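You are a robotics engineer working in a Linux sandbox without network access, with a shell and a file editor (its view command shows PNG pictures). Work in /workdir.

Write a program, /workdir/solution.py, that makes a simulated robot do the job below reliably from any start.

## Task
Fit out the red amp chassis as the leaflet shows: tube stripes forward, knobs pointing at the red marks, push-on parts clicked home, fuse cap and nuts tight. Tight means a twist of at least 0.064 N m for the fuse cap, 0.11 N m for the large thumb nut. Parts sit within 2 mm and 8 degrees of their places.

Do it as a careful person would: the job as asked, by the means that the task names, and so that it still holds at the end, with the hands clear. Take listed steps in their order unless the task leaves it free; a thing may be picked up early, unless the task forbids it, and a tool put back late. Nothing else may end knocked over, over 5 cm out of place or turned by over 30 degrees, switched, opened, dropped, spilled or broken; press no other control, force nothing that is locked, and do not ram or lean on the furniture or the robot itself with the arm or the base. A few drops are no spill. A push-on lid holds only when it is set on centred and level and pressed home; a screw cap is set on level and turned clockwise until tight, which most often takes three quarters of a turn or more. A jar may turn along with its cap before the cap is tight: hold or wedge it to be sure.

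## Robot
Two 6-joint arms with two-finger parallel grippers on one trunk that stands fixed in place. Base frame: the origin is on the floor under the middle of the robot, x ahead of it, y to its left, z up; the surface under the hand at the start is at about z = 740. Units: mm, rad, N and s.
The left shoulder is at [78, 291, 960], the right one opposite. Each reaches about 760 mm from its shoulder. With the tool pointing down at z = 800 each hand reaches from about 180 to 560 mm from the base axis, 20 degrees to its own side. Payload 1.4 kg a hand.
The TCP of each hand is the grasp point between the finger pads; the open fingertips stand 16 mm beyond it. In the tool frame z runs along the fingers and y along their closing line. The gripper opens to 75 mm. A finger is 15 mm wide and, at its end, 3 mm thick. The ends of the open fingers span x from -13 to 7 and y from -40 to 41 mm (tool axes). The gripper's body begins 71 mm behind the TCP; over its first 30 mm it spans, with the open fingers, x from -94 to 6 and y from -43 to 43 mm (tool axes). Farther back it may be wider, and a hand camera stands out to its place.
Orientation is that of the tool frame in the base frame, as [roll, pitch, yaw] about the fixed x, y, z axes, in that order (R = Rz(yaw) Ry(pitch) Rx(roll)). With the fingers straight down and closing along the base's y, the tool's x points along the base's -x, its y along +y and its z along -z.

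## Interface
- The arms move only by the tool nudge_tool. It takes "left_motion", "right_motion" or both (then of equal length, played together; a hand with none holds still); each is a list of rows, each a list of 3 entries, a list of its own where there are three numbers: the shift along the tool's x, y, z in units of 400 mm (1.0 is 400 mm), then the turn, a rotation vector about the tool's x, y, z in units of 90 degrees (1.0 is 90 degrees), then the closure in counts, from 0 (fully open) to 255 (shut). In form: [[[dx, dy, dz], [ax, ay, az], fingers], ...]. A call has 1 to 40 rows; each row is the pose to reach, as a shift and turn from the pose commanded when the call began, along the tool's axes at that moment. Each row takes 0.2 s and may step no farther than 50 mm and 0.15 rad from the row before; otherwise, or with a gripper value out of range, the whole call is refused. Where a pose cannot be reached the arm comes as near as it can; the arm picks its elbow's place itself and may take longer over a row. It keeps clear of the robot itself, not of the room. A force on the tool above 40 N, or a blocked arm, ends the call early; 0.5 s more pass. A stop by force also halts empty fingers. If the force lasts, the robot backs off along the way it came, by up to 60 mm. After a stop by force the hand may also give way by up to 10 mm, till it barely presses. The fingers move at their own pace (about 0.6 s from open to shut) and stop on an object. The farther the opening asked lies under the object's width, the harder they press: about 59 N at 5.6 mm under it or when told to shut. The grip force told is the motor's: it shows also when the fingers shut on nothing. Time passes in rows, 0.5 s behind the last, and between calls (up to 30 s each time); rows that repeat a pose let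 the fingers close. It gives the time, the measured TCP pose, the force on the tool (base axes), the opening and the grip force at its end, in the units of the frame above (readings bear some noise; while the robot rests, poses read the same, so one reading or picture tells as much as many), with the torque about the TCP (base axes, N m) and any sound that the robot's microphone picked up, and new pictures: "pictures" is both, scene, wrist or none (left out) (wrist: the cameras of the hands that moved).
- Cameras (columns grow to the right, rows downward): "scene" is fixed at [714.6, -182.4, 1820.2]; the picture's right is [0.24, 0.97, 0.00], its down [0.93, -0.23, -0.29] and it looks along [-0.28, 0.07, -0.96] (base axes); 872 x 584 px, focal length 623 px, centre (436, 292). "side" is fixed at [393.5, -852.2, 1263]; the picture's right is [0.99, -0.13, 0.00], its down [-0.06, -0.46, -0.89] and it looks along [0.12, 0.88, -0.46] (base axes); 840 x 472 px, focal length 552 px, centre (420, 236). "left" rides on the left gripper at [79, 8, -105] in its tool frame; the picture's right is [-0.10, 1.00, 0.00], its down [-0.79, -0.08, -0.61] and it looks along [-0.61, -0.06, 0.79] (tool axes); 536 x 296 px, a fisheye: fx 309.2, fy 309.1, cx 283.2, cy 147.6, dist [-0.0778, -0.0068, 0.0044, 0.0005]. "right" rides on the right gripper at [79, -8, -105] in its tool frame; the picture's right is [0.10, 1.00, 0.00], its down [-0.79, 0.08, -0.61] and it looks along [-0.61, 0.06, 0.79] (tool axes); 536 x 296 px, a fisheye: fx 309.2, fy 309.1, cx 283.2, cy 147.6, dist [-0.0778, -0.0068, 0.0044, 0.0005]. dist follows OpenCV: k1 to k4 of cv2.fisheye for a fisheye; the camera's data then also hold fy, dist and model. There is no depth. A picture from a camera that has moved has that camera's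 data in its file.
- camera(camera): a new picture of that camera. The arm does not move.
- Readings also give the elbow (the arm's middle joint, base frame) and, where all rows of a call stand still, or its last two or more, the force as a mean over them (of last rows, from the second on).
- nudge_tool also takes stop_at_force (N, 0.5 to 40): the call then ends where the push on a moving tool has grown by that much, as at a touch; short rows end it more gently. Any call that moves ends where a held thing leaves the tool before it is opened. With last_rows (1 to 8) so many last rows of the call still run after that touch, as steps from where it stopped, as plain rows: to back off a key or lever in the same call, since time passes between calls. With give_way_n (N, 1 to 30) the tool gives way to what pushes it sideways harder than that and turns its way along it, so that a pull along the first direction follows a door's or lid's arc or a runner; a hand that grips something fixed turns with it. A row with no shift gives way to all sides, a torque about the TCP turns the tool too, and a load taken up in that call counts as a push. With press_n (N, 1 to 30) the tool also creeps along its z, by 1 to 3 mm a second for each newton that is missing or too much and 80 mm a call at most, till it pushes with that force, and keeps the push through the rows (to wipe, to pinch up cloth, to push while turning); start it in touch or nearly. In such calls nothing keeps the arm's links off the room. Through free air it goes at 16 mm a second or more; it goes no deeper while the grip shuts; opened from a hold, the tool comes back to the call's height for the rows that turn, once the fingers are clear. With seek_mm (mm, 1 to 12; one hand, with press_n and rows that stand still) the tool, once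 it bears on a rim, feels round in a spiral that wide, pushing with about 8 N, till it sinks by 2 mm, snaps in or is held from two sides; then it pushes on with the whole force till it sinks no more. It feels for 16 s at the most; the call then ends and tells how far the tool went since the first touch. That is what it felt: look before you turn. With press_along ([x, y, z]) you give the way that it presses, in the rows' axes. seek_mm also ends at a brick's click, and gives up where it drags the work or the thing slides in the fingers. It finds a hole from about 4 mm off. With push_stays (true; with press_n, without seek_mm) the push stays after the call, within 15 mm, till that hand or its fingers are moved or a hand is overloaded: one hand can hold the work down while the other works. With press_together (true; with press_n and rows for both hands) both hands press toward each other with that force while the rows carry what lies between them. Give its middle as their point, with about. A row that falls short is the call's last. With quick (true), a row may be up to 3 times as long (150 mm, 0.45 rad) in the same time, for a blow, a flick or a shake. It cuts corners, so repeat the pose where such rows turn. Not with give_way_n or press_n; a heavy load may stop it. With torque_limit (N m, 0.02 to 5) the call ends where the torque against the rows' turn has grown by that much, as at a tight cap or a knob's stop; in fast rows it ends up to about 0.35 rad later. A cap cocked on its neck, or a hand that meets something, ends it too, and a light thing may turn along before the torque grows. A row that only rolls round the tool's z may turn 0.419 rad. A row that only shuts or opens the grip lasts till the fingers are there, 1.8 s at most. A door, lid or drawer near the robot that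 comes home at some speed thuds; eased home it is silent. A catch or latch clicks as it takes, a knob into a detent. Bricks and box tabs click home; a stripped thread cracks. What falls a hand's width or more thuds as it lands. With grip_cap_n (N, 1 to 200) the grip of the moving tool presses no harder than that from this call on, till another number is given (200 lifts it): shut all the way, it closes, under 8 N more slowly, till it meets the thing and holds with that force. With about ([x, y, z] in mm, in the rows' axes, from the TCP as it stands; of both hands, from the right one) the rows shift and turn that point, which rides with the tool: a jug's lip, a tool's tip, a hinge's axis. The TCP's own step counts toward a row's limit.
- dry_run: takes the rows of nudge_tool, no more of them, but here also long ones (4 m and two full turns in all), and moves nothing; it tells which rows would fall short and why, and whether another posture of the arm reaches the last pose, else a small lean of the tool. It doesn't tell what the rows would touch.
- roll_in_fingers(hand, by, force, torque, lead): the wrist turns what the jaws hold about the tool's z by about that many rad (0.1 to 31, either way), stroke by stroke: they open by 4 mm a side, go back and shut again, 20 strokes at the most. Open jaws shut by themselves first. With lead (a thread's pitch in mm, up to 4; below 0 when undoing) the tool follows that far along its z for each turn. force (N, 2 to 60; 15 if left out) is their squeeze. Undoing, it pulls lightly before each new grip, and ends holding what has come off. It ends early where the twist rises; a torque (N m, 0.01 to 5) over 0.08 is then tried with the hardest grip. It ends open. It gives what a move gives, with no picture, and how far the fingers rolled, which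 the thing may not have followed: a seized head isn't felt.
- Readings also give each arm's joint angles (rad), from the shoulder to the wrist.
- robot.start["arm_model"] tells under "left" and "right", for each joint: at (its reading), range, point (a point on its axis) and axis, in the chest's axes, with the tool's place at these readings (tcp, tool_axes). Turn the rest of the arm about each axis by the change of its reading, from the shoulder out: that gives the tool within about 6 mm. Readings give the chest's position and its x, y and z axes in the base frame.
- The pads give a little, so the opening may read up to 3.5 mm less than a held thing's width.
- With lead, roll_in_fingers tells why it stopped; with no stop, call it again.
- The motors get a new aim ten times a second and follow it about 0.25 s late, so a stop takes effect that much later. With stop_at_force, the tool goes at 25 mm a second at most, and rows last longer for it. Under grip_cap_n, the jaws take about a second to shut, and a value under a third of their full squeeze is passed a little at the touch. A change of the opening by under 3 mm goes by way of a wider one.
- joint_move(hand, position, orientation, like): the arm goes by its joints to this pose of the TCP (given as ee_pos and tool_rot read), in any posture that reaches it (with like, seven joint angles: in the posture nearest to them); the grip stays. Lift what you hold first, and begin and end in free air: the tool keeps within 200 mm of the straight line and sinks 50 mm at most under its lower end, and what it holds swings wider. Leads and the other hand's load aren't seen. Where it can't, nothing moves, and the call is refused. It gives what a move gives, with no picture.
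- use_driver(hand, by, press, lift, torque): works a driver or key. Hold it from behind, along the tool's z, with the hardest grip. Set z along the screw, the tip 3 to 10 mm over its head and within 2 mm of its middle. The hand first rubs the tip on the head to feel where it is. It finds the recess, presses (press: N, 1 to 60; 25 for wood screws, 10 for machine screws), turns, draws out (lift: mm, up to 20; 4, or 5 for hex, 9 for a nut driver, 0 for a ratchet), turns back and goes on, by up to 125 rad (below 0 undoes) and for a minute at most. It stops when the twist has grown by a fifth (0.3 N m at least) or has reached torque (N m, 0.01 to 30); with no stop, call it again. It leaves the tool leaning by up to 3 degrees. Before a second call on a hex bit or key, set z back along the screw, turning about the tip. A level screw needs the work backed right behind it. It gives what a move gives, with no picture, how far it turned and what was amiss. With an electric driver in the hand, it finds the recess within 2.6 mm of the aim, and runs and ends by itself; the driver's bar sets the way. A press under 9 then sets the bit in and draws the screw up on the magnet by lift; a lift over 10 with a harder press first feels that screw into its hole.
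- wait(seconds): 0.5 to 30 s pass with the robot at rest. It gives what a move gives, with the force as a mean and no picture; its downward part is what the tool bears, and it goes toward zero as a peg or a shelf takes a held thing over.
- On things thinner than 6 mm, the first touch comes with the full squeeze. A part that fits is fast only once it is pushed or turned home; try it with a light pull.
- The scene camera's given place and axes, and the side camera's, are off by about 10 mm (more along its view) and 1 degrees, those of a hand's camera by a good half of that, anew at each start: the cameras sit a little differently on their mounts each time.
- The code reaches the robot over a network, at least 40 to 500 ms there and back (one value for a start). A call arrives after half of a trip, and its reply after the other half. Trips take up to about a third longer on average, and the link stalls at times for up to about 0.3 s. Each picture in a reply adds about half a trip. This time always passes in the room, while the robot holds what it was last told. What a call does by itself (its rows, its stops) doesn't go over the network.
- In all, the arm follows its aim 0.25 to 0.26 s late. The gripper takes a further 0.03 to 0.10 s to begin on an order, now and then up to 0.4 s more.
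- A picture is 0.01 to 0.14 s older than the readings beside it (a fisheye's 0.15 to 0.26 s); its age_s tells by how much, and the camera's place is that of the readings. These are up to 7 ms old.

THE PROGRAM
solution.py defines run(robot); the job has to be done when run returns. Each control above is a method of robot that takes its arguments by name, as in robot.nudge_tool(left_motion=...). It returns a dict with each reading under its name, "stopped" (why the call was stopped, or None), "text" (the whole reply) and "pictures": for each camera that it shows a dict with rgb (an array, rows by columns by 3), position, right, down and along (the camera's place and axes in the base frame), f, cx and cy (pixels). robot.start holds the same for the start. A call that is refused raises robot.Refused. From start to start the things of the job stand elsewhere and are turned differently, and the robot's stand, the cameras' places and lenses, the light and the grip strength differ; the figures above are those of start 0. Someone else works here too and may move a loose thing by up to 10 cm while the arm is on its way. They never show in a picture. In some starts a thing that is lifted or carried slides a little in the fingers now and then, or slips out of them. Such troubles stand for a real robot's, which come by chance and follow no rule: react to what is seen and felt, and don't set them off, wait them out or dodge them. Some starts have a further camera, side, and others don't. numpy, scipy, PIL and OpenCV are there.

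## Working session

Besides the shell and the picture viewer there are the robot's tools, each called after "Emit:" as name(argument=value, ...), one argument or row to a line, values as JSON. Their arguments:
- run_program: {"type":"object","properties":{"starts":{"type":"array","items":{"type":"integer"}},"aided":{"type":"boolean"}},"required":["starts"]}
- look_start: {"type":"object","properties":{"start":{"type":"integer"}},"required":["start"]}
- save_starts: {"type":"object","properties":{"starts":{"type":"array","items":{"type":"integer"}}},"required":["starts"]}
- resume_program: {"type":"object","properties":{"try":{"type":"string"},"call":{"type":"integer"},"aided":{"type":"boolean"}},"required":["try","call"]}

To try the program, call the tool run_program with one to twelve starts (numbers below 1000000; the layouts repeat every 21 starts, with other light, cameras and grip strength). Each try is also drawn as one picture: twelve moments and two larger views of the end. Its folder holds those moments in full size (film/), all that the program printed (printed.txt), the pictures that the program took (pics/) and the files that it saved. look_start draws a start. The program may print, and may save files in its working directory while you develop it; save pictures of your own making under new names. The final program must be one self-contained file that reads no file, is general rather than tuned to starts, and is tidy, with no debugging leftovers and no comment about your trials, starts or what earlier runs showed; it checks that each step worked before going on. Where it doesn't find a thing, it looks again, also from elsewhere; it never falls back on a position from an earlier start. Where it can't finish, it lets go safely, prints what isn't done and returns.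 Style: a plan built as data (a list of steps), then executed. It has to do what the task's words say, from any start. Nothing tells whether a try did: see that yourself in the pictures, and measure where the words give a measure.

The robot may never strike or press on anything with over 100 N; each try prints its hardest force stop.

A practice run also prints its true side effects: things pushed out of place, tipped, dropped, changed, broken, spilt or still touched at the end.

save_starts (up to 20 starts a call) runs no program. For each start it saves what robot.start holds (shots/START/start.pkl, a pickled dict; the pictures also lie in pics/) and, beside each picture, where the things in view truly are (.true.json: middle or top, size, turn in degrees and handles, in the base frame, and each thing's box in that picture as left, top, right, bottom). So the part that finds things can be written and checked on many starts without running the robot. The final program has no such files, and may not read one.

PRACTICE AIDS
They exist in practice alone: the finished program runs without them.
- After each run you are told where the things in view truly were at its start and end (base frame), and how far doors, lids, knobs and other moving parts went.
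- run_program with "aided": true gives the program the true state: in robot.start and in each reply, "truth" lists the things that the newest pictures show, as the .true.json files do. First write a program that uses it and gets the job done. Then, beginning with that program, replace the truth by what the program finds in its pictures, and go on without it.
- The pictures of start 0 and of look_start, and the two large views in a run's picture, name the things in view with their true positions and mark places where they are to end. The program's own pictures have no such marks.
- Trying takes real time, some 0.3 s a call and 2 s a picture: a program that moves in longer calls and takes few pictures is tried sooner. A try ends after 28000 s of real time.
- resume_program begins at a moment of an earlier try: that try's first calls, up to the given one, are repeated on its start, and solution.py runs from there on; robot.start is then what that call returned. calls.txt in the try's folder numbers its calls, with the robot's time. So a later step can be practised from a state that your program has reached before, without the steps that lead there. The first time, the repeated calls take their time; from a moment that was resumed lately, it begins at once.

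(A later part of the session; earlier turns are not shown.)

```bash
cd /workdir && awk '($1>=325 && $1<=331) || ($1>=385 && $1<=391)' runs/020_start260/moves.txt | cut -c1-150; awk '($1>=321 && $1<=332) || ($1>=353 && $1<=361) || ($1>=381 && $1<=392)' runs/020_start260/trace.txt | grep "  pic" | cut -c1-110; grep -n "^POWER\|^RECTIFIER\|^PREAMP\|^SHIELD" -A3 src/p3_shapes.py | cut -c1-200; grep -h "set_down\|plan carry.*False\|inspected" runs/02*/trace.txt >/dev/null
```

```text
325 749 r set_down/settle/shake rows9 pos[381.4, -450.8, 811.3] F[1.4, 0.3, -1.2] T[0.01, -0.01, -0.05] open36.8 grip50  
326 750 r set_down/slide/follow rows4 pos[379.3, -451.2, 805.5] F[-1.7, 1.0, 3.9] T[0.14, 0.08, 0.03] open36.8 grip50  
327 751 r set_down/release/relax rows1 pos[379.4, -451.2, 806.3] F[1.2, 0.9, -1.6] T[0.04, 0.01, 0.03] open36.8 grip49  
328 753 r release/let_go/open_to rows1 pos[379.6, -450.9, 806.1] F[-0.8, 0.6, -0.9] T[0.02, 0.03, 0.0] open60.9 grip0  
329 754 r let_go/slide/follow rows4 pos[383.5, -417.3, 825.8] F[-2.4, -2.3, 0.2] T[-0.04, -0.04, 0.03] open60.9 grip0  
331 758 r go_to_best/go/follow rows13 pos[413.9, -409.6, 839.5] F[0.2, 0.4, 1.6] T[-0.01, 0.04, 0.02] open60.9 grip0  
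385 897 r set_down/settle/shake rows9 pos[374.8, -459.9, 817.0] F[-1.5, -1.2, 1.9] T[0.04, 0.03, 0.02] open37.1 grip50  
386 899 r set_down/slide/follow rows4 pos[377.5, -462.2, 814.5] F[-0.2, 1.2, 4.0] T[0.06, 0.1, -0.03] open37.1 grip50  
387 900 r set_down/release/relax rows1 pos[377.9, -462.0, 815.2] F[-0.4, 0.8, -0.4] T[-0.05, 0.0, -0.03] open37.1 grip50  
388 901 r release/let_go/open_to rows1 pos[378.6, -461.8, 815.6] F[0.6, -0.2, -0.1] T[0.03, -0.01, 0.01] open60.5 grip0  
389 902 r let_go/slide/follow rows4 pos[343.9, -473.8, 828.9] F[1.7, 0.2, -2.1] T[-0.05, -0.03, -0.06] open60.5 grip0  
391 908 r go_to_best/go/follow rows21 pos[375.8, -495.8, 857.2] F[0.3, 0.0, 0.5] T[0.05, 0.0, 0.0] open60.5 grip0 ['heard: thud'] 
 321  740s   pic 88 right fit/hover moved 0.0deg 0.0mm hand [ 0.  0. -0.] chassis [-0.2  0.3] -0.0
 330  754s   pic 89 right fit/set_down moved 0.0deg 0.0mm hand [0. 0. 0.] chassis [-0.2  0.3] -0.0
 353  810s   pic 95 right fit/hover moved 0.0deg 0.0mm hand [-0.  0. -0.] chassis [-0.2  0.3] -0.0
 360  819s   pic 96 right fit/set_down moved 0.0deg 0.0mm hand [0. 0. 0.] chassis [-0.2  0.3] -0.0
 381  888s   pic 102 right fit/hover moved 0.0deg 0.0mm hand [-0.  0. -0.] chassis [-0.   0.2] 0.0
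 390  902s   pic 103 right fit/set_down moved 0.0deg 0.0mm hand [-0. -0.  0.] chassis [-0.   0.2] 0.0
252:PREAMP = Kind("preamp tube", [(0, 0, "pins"), (0, 6, "pins"), (7, 6, "glass"), (7, 9.5, "glass"), (9, 10.5, "glass"),
253-                              (44, 10.5, None), (49, 8.5, None), (53, 3, "pins"), (56, 0, None)],
254-              [(7.5, 10), (43, 10.5)], [Grip((12, 44), 21)], (0, 90, 72), (2, 9), stripe=(14, 40, 10.6), holders=(SMALL_RINGS, 7, 3.2), least=6)
255:POWER = Kind("power tube", OCTAL_PINS + [(14.5, 9.5, "black"), (14.5, 16, "black"), (35, 16, None), (35, 14.3, "glass"), (72, 14.3, None),
256-                                         (79, 12, None), (84, 6, None), (85, 0, None)],
257-             [(14.5, 16), (35, 15.5), (71, 14.3)], [Grip((37, 72), 28.6)], (0, 92, 74, 102), (-4, 5), stripe=(16, 33, 16.2), holders=(BIG_RINGS, 8, 2.4), least=13)
258:RECTIFIER = Kind("rectifier", OCTAL_PINS + [(14.5, 9.5, "brown"), (14.5, 16, "brown"), (35.5, 16, None), (35.5, 14.3, "glass"), (50, 17.3, "glass"),
259-                                            (61, 19.3, "glass"), (68, 19.5, "glass"), (77, 17.5, "glass"), (88, 12.8, None),
260-                                            (97, 12.8, None), (103, 8, None), (105, 0, None)],
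261-                 [(14.5, 16), (35.5, 15.5)], [Grip((56, 74), 38.5)], (0, 87, 77, 100), (-8, 3), stripe=(16, 34, 16.2), holders=(BIG_RINGS, 8, 2.4), least=15)
262:SHIELD = Kind("shield", [(0, 0, None), (0, 13.5, "silver"), (66, 13.5, None), (66, 0, None)],
263-              [(0, 13.3), (66, 13.2), (66, 6)], [Grip((24, 66), 27)], (0, 90), (-2, 7), least=9, hole=6)
264-KNOB = Kind("knob", [(0, 0, "black"), (0, 10.5, "black"), (9, 10.5, "black"), (10.5, 7, None), (10.5, 0, None), (20, 0, None)],
265-            [(0, 10.5)], [Grip((3, 10), 21, (345, 0, 15, 165, 180, 195), (0, 50)), Grip((11, 20), 30, (75, 90, 105, 255, 270, 285), (0, 50)),
```

```bash
cd /workdir && wc -l src/* && cat src/p1_geometry.py && cat src/p5_arm.py
```

```text
   191 src/p1_geometry.py
   233 src/p2_pictures.py
   284 src/p3_shapes.py
   213 src/p4_world.py
   250 src/p5_arm.py
   299 src/p6_planning.py
   319 src/p7_finding.py
   286 src/p8_looking.py
   380 src/p9_fitting.py
  2455 total
"""Fit out the amp chassis as its leaflet shows.

The world frame is that of the grey board (x away from the robot, y to its left, z as in the
base frame). Every part has its origin under its middle, z along its axis and, when it is
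fitted, the axes of the chassis. Units are mm, rad and N.
"""
import copy
import re
from dataclasses import dataclass, field

import cv2
import numpy as np
from scipy.ndimage import gaussian_filter
from scipy.optimize import least_squares
from scipy.spatial.transform import Rotation

DEG = np.pi / 180
X, Y, Z = 0, 1, 2


class Trouble(Exception):
    """A step did not work and may be tried again."""


class Lost(Exception):
    """The job cannot go on."""


class Blocked(Trouble):
    """There is no clear way for the arm."""


class Tight(Trouble):
    """A turn has met the twist at which it was to stop."""


# ---------------------------------------------------------------- poses and kinematics

def turn(axis, angle):
    """Rotation(s) about a coordinate axis, as 4 x 4 matrices."""
    angle = np.asarray(angle, float)
    i, j = (axis + 1) % 3, (axis + 2) % 3
    pose = np.zeros(angle.shape + (4, 4))
    pose[..., axis, axis] = pose[..., 3, 3] = 1
    pose[..., i, i] = pose[..., j, j] = np.cos(angle)
    pose[..., j, i] = np.sin(angle)
    pose[..., i, j] = -pose[..., j, i]
    return pose


def shift(x=0, y=0, z=0):
    """Translation(s), as 4 x 4 matrices."""
    x, y, z = np.broadcast_arrays(x, y, z)
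    pose = np.zeros(x.shape + (4, 4)) + np.eye(4)
    pose[..., 0, 3], pose[..., 1, 3], pose[..., 2, 3] = x, y, z
    return pose


def twist(vector):
    """The pose(s) of a rotation vector followed by a translation."""
    vector = np.asarray(vector, float)
    pose = shift(vector[..., 3], vector[..., 4], vector[..., 5])
    turns = Rotation.from_rotvec(vector[..., :3].reshape(-1, 3)).as_matrix()
    pose[..., :3, :3] = turns.reshape(vector.shape[:-1] + (3, 3))
    return pose


def untwist(pose):
    return np.concatenate([Rotation.from_matrix(pose[..., :3, :3]).as_rotvec(), pose[..., :3, 3]], -1)


def inverse(pose):
    result = np.zeros_like(pose)
    result[..., :3, :3] = np.swapaxes(pose[..., :3, :3], -1, -2)
    result[..., :3, 3:] = -result[..., :3, :3] @ pose[..., :3, 3:]
    result[..., 3, 3] = 1
    return result


def carry(pose, points):
    """Points (n x 3) moved by one pose, or by each of several."""
    return np.asarray(points, float) @ np.swapaxes(pose[..., :3, :3], -1, -2) + pose[..., None, :3, 3]


def framed(axes, place):
    """The pose with the nearest true rotation to these axes (columns)."""
    left, _, right = np.linalg.svd(np.asarray(axes, float))
    pose = shift(*place)
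    pose[:3, :3] = left @ right
    return pose


def about(pose, motion):
    """A motion given in the frame of pose, as a motion of the world."""
    return pose @ motion @ inverse(pose)


def length(vectors):
    return np.linalg.norm(vectors, axis=-1)


def unit(vectors):
    return vectors / (length(vectors)[..., None] + 1e-12)


def resampled(path, way, marks):
    """The rows of a path at some marks along its way."""
    return np.transpose([np.interp(marks, way, column) for column in np.transpose(path)])


def wrapped(angle):
    return (angle + np.pi) % (2 * np.pi) - np.pi


def heading(pose, axis=X):
    return np.arctan2(pose[..., 1, axis], pose[..., 0, axis])


def spread(turn_xyz, shift_xyz):
    """A pose covariance from deviations in degrees and in mm."""
    return np.diag(np.r_[np.broadcast_to(turn_xyz, 3) * DEG, np.broadcast_to(shift_xyz, 3)] ** 2)


def recast(cov, frame):
    """A pose covariance given in some frame, in the axes in which that frame's pose is given."""
    lever = np.eye(6)
    lever[3:, :3] = np.cross(np.eye(3), frame[:3, 3])
    change = lever @ np.kron(np.eye(2), frame[:3, :3])
    return change @ cov @ change.T


SIDE = {"left": 1, "right": -1}
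SHOULDER = {hand: np.array([60., 300 * side, 960]) for hand, side in SIDE.items()}
LINKS = [(Z, (0, 0, 0)), (Y, (20, 0, 0)), (Y, (0, 0, 264)), (Y, (-60, 0, 245)), (X, (0, 0, 73.8)), (Z, (0, 0, 0))]
FLANGE = np.array([44, 0, 166.6])
LOWEST = np.array([-2.5, -1.5, 0.04, -1.535, -1.535, -2.059])
HIGHEST = np.array([2.5, 2.05, 3.0, 1.535, 1.535, 2.059])
STRAIGHT_ELBOW = np.arctan2(60, 245)
STIFFNESS = np.array([80, 80, 80, 10, 10, 10]) * 1000.
GIVE = np.array([0, .09, .1, .38, .79, 0]) * DEG / 100
DOWN = np.diag([-1., 1, -1, 1])


def joint_frames(q):
    frames, pose = [], np.eye(4)
    for k, (axis, place) in enumerate(LINKS):
        pose = pose @ shift(*place) @ turn(axis, q[..., k])
        frames.append(pose)
    return frames


def forward(q):
    """The tool's pose(s) from the shoulder."""
    return joint_frames(np.asarray(q, float))[-1] @ shift(*FLANGE)


def backward(pose):
    """The joint angles for tool pose(s) from the shoulder; out of reach, the elbow is straight."""
    wrist = pose[..., :3, 3] - pose[..., :3, :3] @ FLANGE
    swing = np.arctan2(wrist[..., 1], wrist[..., 0])
    axes = turn(Z, -swing) @ pose
    pitch = np.arctan2(axes[..., 0, 2], axes[..., 2, 2]) % (2 * np.pi)
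    out = np.hypot(wrist[..., 0], wrist[..., 1]) - 20 - 73.8 * np.sin(pitch)
    up = wrist[..., 2] - 73.8 * np.cos(pitch)
    forearm = np.hypot(245, 60)
    bend = np.arccos(np.clip((out ** 2 + up ** 2 - 264 ** 2 - forearm ** 2) / (2 * 264 * forearm), -1, 1))
    lean = np.arctan2(out, up) - np.arctan2(forearm * np.sin(bend), 264 + forearm * np.cos(bend))
    elbow = bend + STRAIGHT_ELBOW
    return np.stack([swing, lean, elbow, pitch - lean - elbow, np.arcsin(np.clip(-axes[..., 1, 2], -1, 1)),
                     np.arctan2(axes[..., 1, 0], axes[..., 1, 1])], -1)


def leeway(q):
    """How far the joints are from their limits and the elbow from being straight."""
    return np.minimum(np.minimum(q - LOWEST, HIGHEST - q).min(-1), (q[..., 2] - STRAIGHT_ELBOW - .1) / 3)


def joint_torques(q, point, force):
    """The joint torques that press with a force at a point, both from the shoulder."""
    return np.stack([(np.cross(point - frame[..., :3, 3], force) * frame[..., :3, axis]).sum(-1)
                     for frame, (axis, _) in zip(joint_frames(q), LINKS)], -1)


def sag(q):
    """How far the hand's weight bends each joint beyond its reading."""
    return GIVE * joint_torques(q, carry(joint_frames(q)[-1], [(0, 0, 70)])[..., 0, :], (0, 0, -1))


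def pointing(place, yaw, pitch):
    """The tool pose(s) at a place, with the fingers swung forward from straight down."""
    return shift(*place) @ turn(Z, yaw) @ turn(Y, -np.asarray(pitch)) @ DOWN
# ---------------------------------------------------------------- the arms

SHAKE = np.array([1, 1, -1.3, 1.5, 2, 3]) * DEG
SHAKE_DECAY = np.array([.6, -.5, .4, -.3, .23, -.16, .1, -.06, 0])
FRICTION = np.array([.18, .33, .24, .2, .2, .2]) * DEG
JOINT_PLAY = np.array([.15, .06, .08, .15, .2, .3]) * DEG
ARM_ERRORS = np.r_[np.array([1.5, .8, .8, 2.5, 2.5, 3]) * DEG, 30, 30, 2.5]
STAND_LEAN = turn(Y, -.84 * DEG)
OPEN = 75


def finger_edges(opening):
    samples = []
    for side in (1, -1):
        corners = np.array([(6, 23.2, -49.4), (6, 7.3, -11), (6, 2.55, 16), (6, 0, 16), (-6.9, 0, 16), (-38, 0, -28)])
        corners = (corners + (0, opening / 2 + .33, 0)) * (1, side, 1)
        for first, inward, step in ((0, (0, -side, 0), 4), (1, (0, -side, 0), 3.4), (2, (0, 0, -1), .9),
                                    (3, (0, side, 0), 4), (4, (1, 0, 0), 4)):
            samples.append(straight(corners[first], corners[first + 1], inward, "finger", "behind", step))
    return np.vstack(samples)


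class Arm:
    """One arm. Its joint angles are the true ones: the readings plus offsets that the pictures show."""

    def __init__(self, robot, hand, world):
        self.robot, self.hand, self.world, self.side = robot, hand, world, SIDE[hand]
        self.reading = robot.start
        self.command = self.read_pose()
        self.closure = round(255 * (1 - min(self.opening, OPEN) / OPEN))
        self.errors, self.errors_cov = np.zeros(15), np.diag(np.r_[ARM_ERRORS, np.zeros(6)] ** 2)
        self.finger_mount, self.mount_cov, self.mount_found = CAMERA[hand], spread(.4, 5), False
        self.sightings = []
        self.local = np.eye(4)
        self.bias, self.drag = np.zeros((2, 6))
        self.aim = self.joints()
        self.part = self.held = self.width = self.taken = None
        self.clicked = False

    # -- where it is

    def read_pose(self):
        axes = Rotation.from_euler("xyz", self.reading[self.hand + "_tool_rot"]).as_matrix()
        return framed(axes, self.reading[self.hand + "_ee_pos"] - SHOULDER[self.hand])

    @property
    def opening(self):
        return self.reading[self.hand + "_opening"]

    @property
    def mount(self):
        return self.finger_mount @ twist(self.errors[9:])

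    def root(self, errors=None):
        return self.world.base @ shift(*SHOULDER[self.hand] + (self.errors if errors is None else errors)[6:9]) @ STAND_LEAN

    def offsets(self, q):
        return self.errors[:6] + sag(q)

    def joints(self, read_pose=None):
        read = backward(self.read_pose() if read_pose is None else read_pose)
        return read + self.offsets(read)

    def pose_at(self, q):
        return self.local @ self.root() @ forward(q)

    def pose(self):
        return self.pose_at(self.joints())

    def solve(self, poses):
        return backward(inverse(self.local @ self.root()) @ poses)

    def leeway(self, q):
        return np.minimum(leeway(q), leeway(q - self.errors[:6]))

    # -- its camera

    def picture(self):
        """A new picture, with the camera where the joints put it and the fingers masked."""
        now = self.read_pose()
        for _ in range(3):
            picture = Picture(self.robot.camera(camera=self.hand)["pictures"][self.hand])
            before, now = now, shift(*-SHOULDER[self.hand]) @ picture.told @ inverse(CAMERA[self.hand])
            if length((now - before)[:3, 3]) < 1.2:
                break
        picture.joints = backward(now) + sag(backward(now))
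        pose = self.camera_at(picture.joints, self.errors)
        slopes = np.transpose([untwist(inverse(pose) @ self.camera_at(picture.joints, self.errors + step))
                               for step in np.eye(15) * 1e-5]) * 1e5
        picture.play = slopes[:, :6] * JOINT_PLAY ** 2 @ slopes[:, :6].T + spread(.06, .4)
        picture.assume(pose, picture.play + 2 * slopes @ self.errors_cov @ slopes.T)
        self.cover_fingers(picture)
        return picture

    def camera_at(self, q, errors):
        return self.root(errors) @ forward(q + errors[:6]) @ self.finger_mount @ twist(errors[9:])

    def cover_fingers(self, picture):
        half = self.opening / 2
        pieces = [[(x, y, -71) for x in (-94, 8) for y in np.linspace(-45, 45, 7)] + [(8, y, -101) for y in (-45, 0, 45)]]
        for side in (1, -1):
            for corners in (PAD[[0, 1, 2, 6]], PAD[2:]):
                rim = np.linspace(corners, np.roll(corners, -1, 0), 6).reshape(-1, 2)
                pieces.append([(x, side * (half + y), z) for x, z in rim for y in (0, finger_thickness(z))])
        for piece in pieces:
            pixels = picture.project(carry(inverse(self.mount), piece))
            cv2.fillConvexPoly(picture.covered, cv2.convexHull(np.round(pixels).astype(np.int32)), 1)
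        picture.covered = cv2.dilate(picture.covered, np.ones((7, 7), np.uint8))

    def find_mount(self):
        """Find how the camera sits on the hand from the outline of the open fingers."""
        picture = Picture(self.robot.camera(camera=self.hand)["pictures"][self.hand])
        fingers = Body(Fixture(finger_edges(self.opening), []), np.eye(4), spread(1e-3, 1e-2))
        picture.assume(CAMERA[self.hand], spread(.4, 6))
        steps = np.arange(-15, 15.1, 1.5)
        mounts = CAMERA[self.hand] @ shift(*grid(steps, steps, np.arange(-21, 22, 3)).T)
        picture.pose = mounts[picture.agreement(fingers.shape.samples, inverse(mounts)).argmax()]
        [(count, good)] = adjust(picture, [fingers])
        self.mount_found = good > .3 * count
        if self.mount_found:
            self.finger_mount, self.mount_cov = picture.pose, picture.cov + spread(.05, .3)
        return self.mount_found

    def learn(self, picture):
        """Refit the arm's errors with one more picture whose camera pose has been measured."""
        pose, information = picture.evidence()
        weight = np.linalg.inv(np.linalg.cholesky(np.linalg.inv(information) + picture.play))
        self.sightings.append((picture.joints, pose, weight))
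        joints, poses, weights = (np.array(column) for column in zip(*self.sightings))
        mount_weight = np.linalg.inv(np.linalg.cholesky(self.mount_cov))

        def misses(errors):
            seen = weights @ untwist(inverse(self.camera_at(joints, errors)) @ poses)[..., None]
            return np.r_[seen.ravel(), errors[:9] / ARM_ERRORS, mount_weight @ errors[9:]]

        fit = least_squares(misses, self.errors, loss="soft_l1", f_scale=2, x_scale="jac")
        self.aim = self.aim + (fit.x - self.errors)[:6]
        self.errors, self.errors_cov = fit.x, np.linalg.inv(fit.jac.T @ fit.jac)

    def anchor(self, picture):
        """Until the next long move, take the hand to be where this picture shows it."""
        self.local = picture.pose @ inverse(self.camera_at(picture.joints, self.errors))

    # -- moving it

    def balls(self):
        balls = hand_balls(self.opening, self.opening)
        return np.vstack([balls, part_balls(self.part.shape, self.held)]) if self.part else balls

    def take(self, reply):
        before, self.reading = self.pose(), reply
        for sound in re.findall("snap|click|pop", "".join(re.findall("heard:.*", reply["text"]))):
            self.clicked = sound != "pop"
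            if self.part and (self.clicked or self.part.latched):
                self.part.latched = self.clicked
            elif not self.clicked:
                self.world.loosen(np.vstack(carry(np.array([before, self.pose()]), self.balls()[:, :3])))
        if reply["stopped"]:
            self.command, self.aim = self.read_pose(), self.joints()
            self.bias, self.drag = np.zeros((2, 6))
            raise (Tight if "torque" in reply["stopped"] else Trouble)(reply["stopped"])

    def send(self, rows, push=0, lead=True, **options):
        """Go through rows of joint angles, 0.2 s each, leading them by the joints' friction; push is added to press with."""
        rows, drags, poses = np.reshape(rows, (-1, 6)), [], [self.command]
        for step in np.diff([self.aim, *rows], axis=0):
            self.drag = np.clip(self.drag + step / (.06 * DEG), -1, 1) * lead
            drags.append(self.drag * FRICTION)
        for pose in forward(rows + drags + push + self.bias - self.offsets(rows)):
            step = untwist(inverse(poses[-1]) @ pose)
            count = int(max(length(step[:3]) / .145, length(step[3:]) / 48)) + 1
            poses += list(poses[-1] @ twist(np.linspace(0, step, count + 1)[1:-1])) + [pose]
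        for first in range(1, len(poses), 40):
            batch = np.array(poses[first:first + 40])
            motion = [[(step[3:] / 400).tolist(), (step[:3] / (90 * DEG)).tolist(), self.closure]
                      for step in untwist(inverse(self.command) @ batch)]
            self.command, self.aim = batch[-1], rows[-1]
            self.take(self.robot.nudge_tool(**{self.hand + "_motion": motion}, pictures="none", **options))

    def shake(self, q):
        """Go to joint angles by ever smaller swings, which leave the joints in the middle of their friction and play."""
        self.send(q + SHAKE_DECAY[:, None] * SHAKE, lead=False)

    def synchronise(self):
        """Make the commanded pose a known one."""
        position, angles = self.reading[self.hand + "_ee_pos"], self.reading[self.hand + "_tool_rot"]
        self.command = self.read_pose()
        try:
            self.take(self.robot.joint_move(hand=self.hand, position=list(position), orientation=list(angles)))
        except self.robot.Refused:
            self.shake(self.joints())
            self.command = self.read_pose()
        self.aim = self.joints(self.command)
        self.bias, self.drag = np.zeros((2, 6))

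    def follow(self, path, speed=40):
        """Go along a dense path of joint angles, at up to speed mm a row; what is gripped but not carried is let go."""
        if self.closure == 255 and self.opening > 2 and not self.part:
            self.open_to(self.opening + 9)
        poses = forward(path)
        steps = untwist(inverse(poses[:-1]) @ poses[1:])
        way = np.r_[0, np.cumsum(np.maximum(length(steps[:, 3:]), 330 * length(steps[:, :3])) + 1e-6)]
        marks = np.linspace(0, way[-1], 200)
        pace = np.minimum(speed, 3 + np.sqrt(14 * np.minimum(marks, way[-1] - marks)))
        clock = np.r_[0, np.cumsum(np.diff(marks) / pace[1:])]
        stops = np.interp(np.linspace(0, clock[-1], int(clock[-1]) + 2)[1:], clock, marks)
        self.send(resampled(path, way, stops))
        if np.abs(self.aim - self.joints()).max() > 12 * DEG:
            self.synchronise()
            raise Trouble("the arm is not where it was sent")

    def line(self, start, end):
        """The joint angles along a straight line of the tool."""
        step = untwist(inverse(start) @ end)
        count = int(max(length(step[3:]) / 5, length(step[:3]) / .03)) + 2
        return self.solve(start @ twist(np.linspace(0, step, count)))

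    def slide(self, *poses, speed=12):
        """Move the tool in straight lines through poses."""
        poses = [self.pose_at(self.aim), *poses]
        self.follow(np.vstack([self.line(*pair) for pair in zip(poses, poses[1:])]), speed)

    def settle(self, pose=None, tolerance=.8):
        """Come to rest on a pose, or on the one last aimed at."""
        q = self.aim if pose is None else self.solve(pose)
        for gain in (.9, .6, .6):
            self.shake(q)
            miss = untwist(inverse(self.pose()) @ self.pose_at(q))
            if length(miss[3:]) < tolerance and length(miss[:3]) < .6 * DEG:
                return
            self.bias = self.bias + gain * np.clip(q - self.joints(), -1.5 * DEG, 1.5 * DEG)
        if length(miss[3:]) > 5:
            raise Trouble("the hand is held off its place")

    def press(self, rows, point, force):
        """Go through rows of joint angles while pressing down at a point."""
        root, rows = inverse(self.local @ self.root()), np.array(rows)
        self.send(rows, joint_torques(rows, carry(root, [point])[0], root[:3, :3] @ (0, 0, -force)) / STIFFNESS)

    def relax(self):
        """Stop pushing on whatever the hand touches."""
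        self.send(self.joints(), lead=False)

    def open_to(self, opening):
        self.closure = int(np.clip(255 * (1 - opening / OPEN), 0, 255))
        self.send(self.aim, grip_cap_n=200)

    def shut(self, squeeze):
        self.closure = 255
        self.send([self.aim] * 3, grip_cap_n=squeeze)
```

```bash
cd /workdir; ls dev tools
```

```text
dev:
__pycache__
an1.py
an10.py
an11.py
an12.py
an13.py
an14.py
an15.py
an2.py
an20.py
an21.py
an22.py
an3.py
an8.py
an8b.py
ba1.py
ba2.py
ba3.py
cache
core.py
dd.py
de.py
dv.py
e0.py
g0.py
k0.py
lg.py
m0.py
mock.py
o1.py
o10.py
o11.py
o12.py
o13.py
o2.py
o3.py
o4.py
o5.py
o6.py
o7.py
o8.py
o9.py
ov.py
rp.py
s1.py
src_015
src_016
src_017
t1.py
t10.py
t11.py
t12.py
t2.py
t3.py
t4.py
t5.py
t6.py
t7.py
t8.py
t9.py
u1.py
u2.py
u3.py
x0.py
x10.py
x11.py
x12.py
x13.py
x14.py
x15.py
x16.py
x17.py
x9.py
xa.py
xb.py

tools:
__pycache__
build.py
crop.py
ed.py
ins.py
last.sh
lay.py
mont.py
pics.py
sheet.py
strokes.py
tr.sh
truth.py
```

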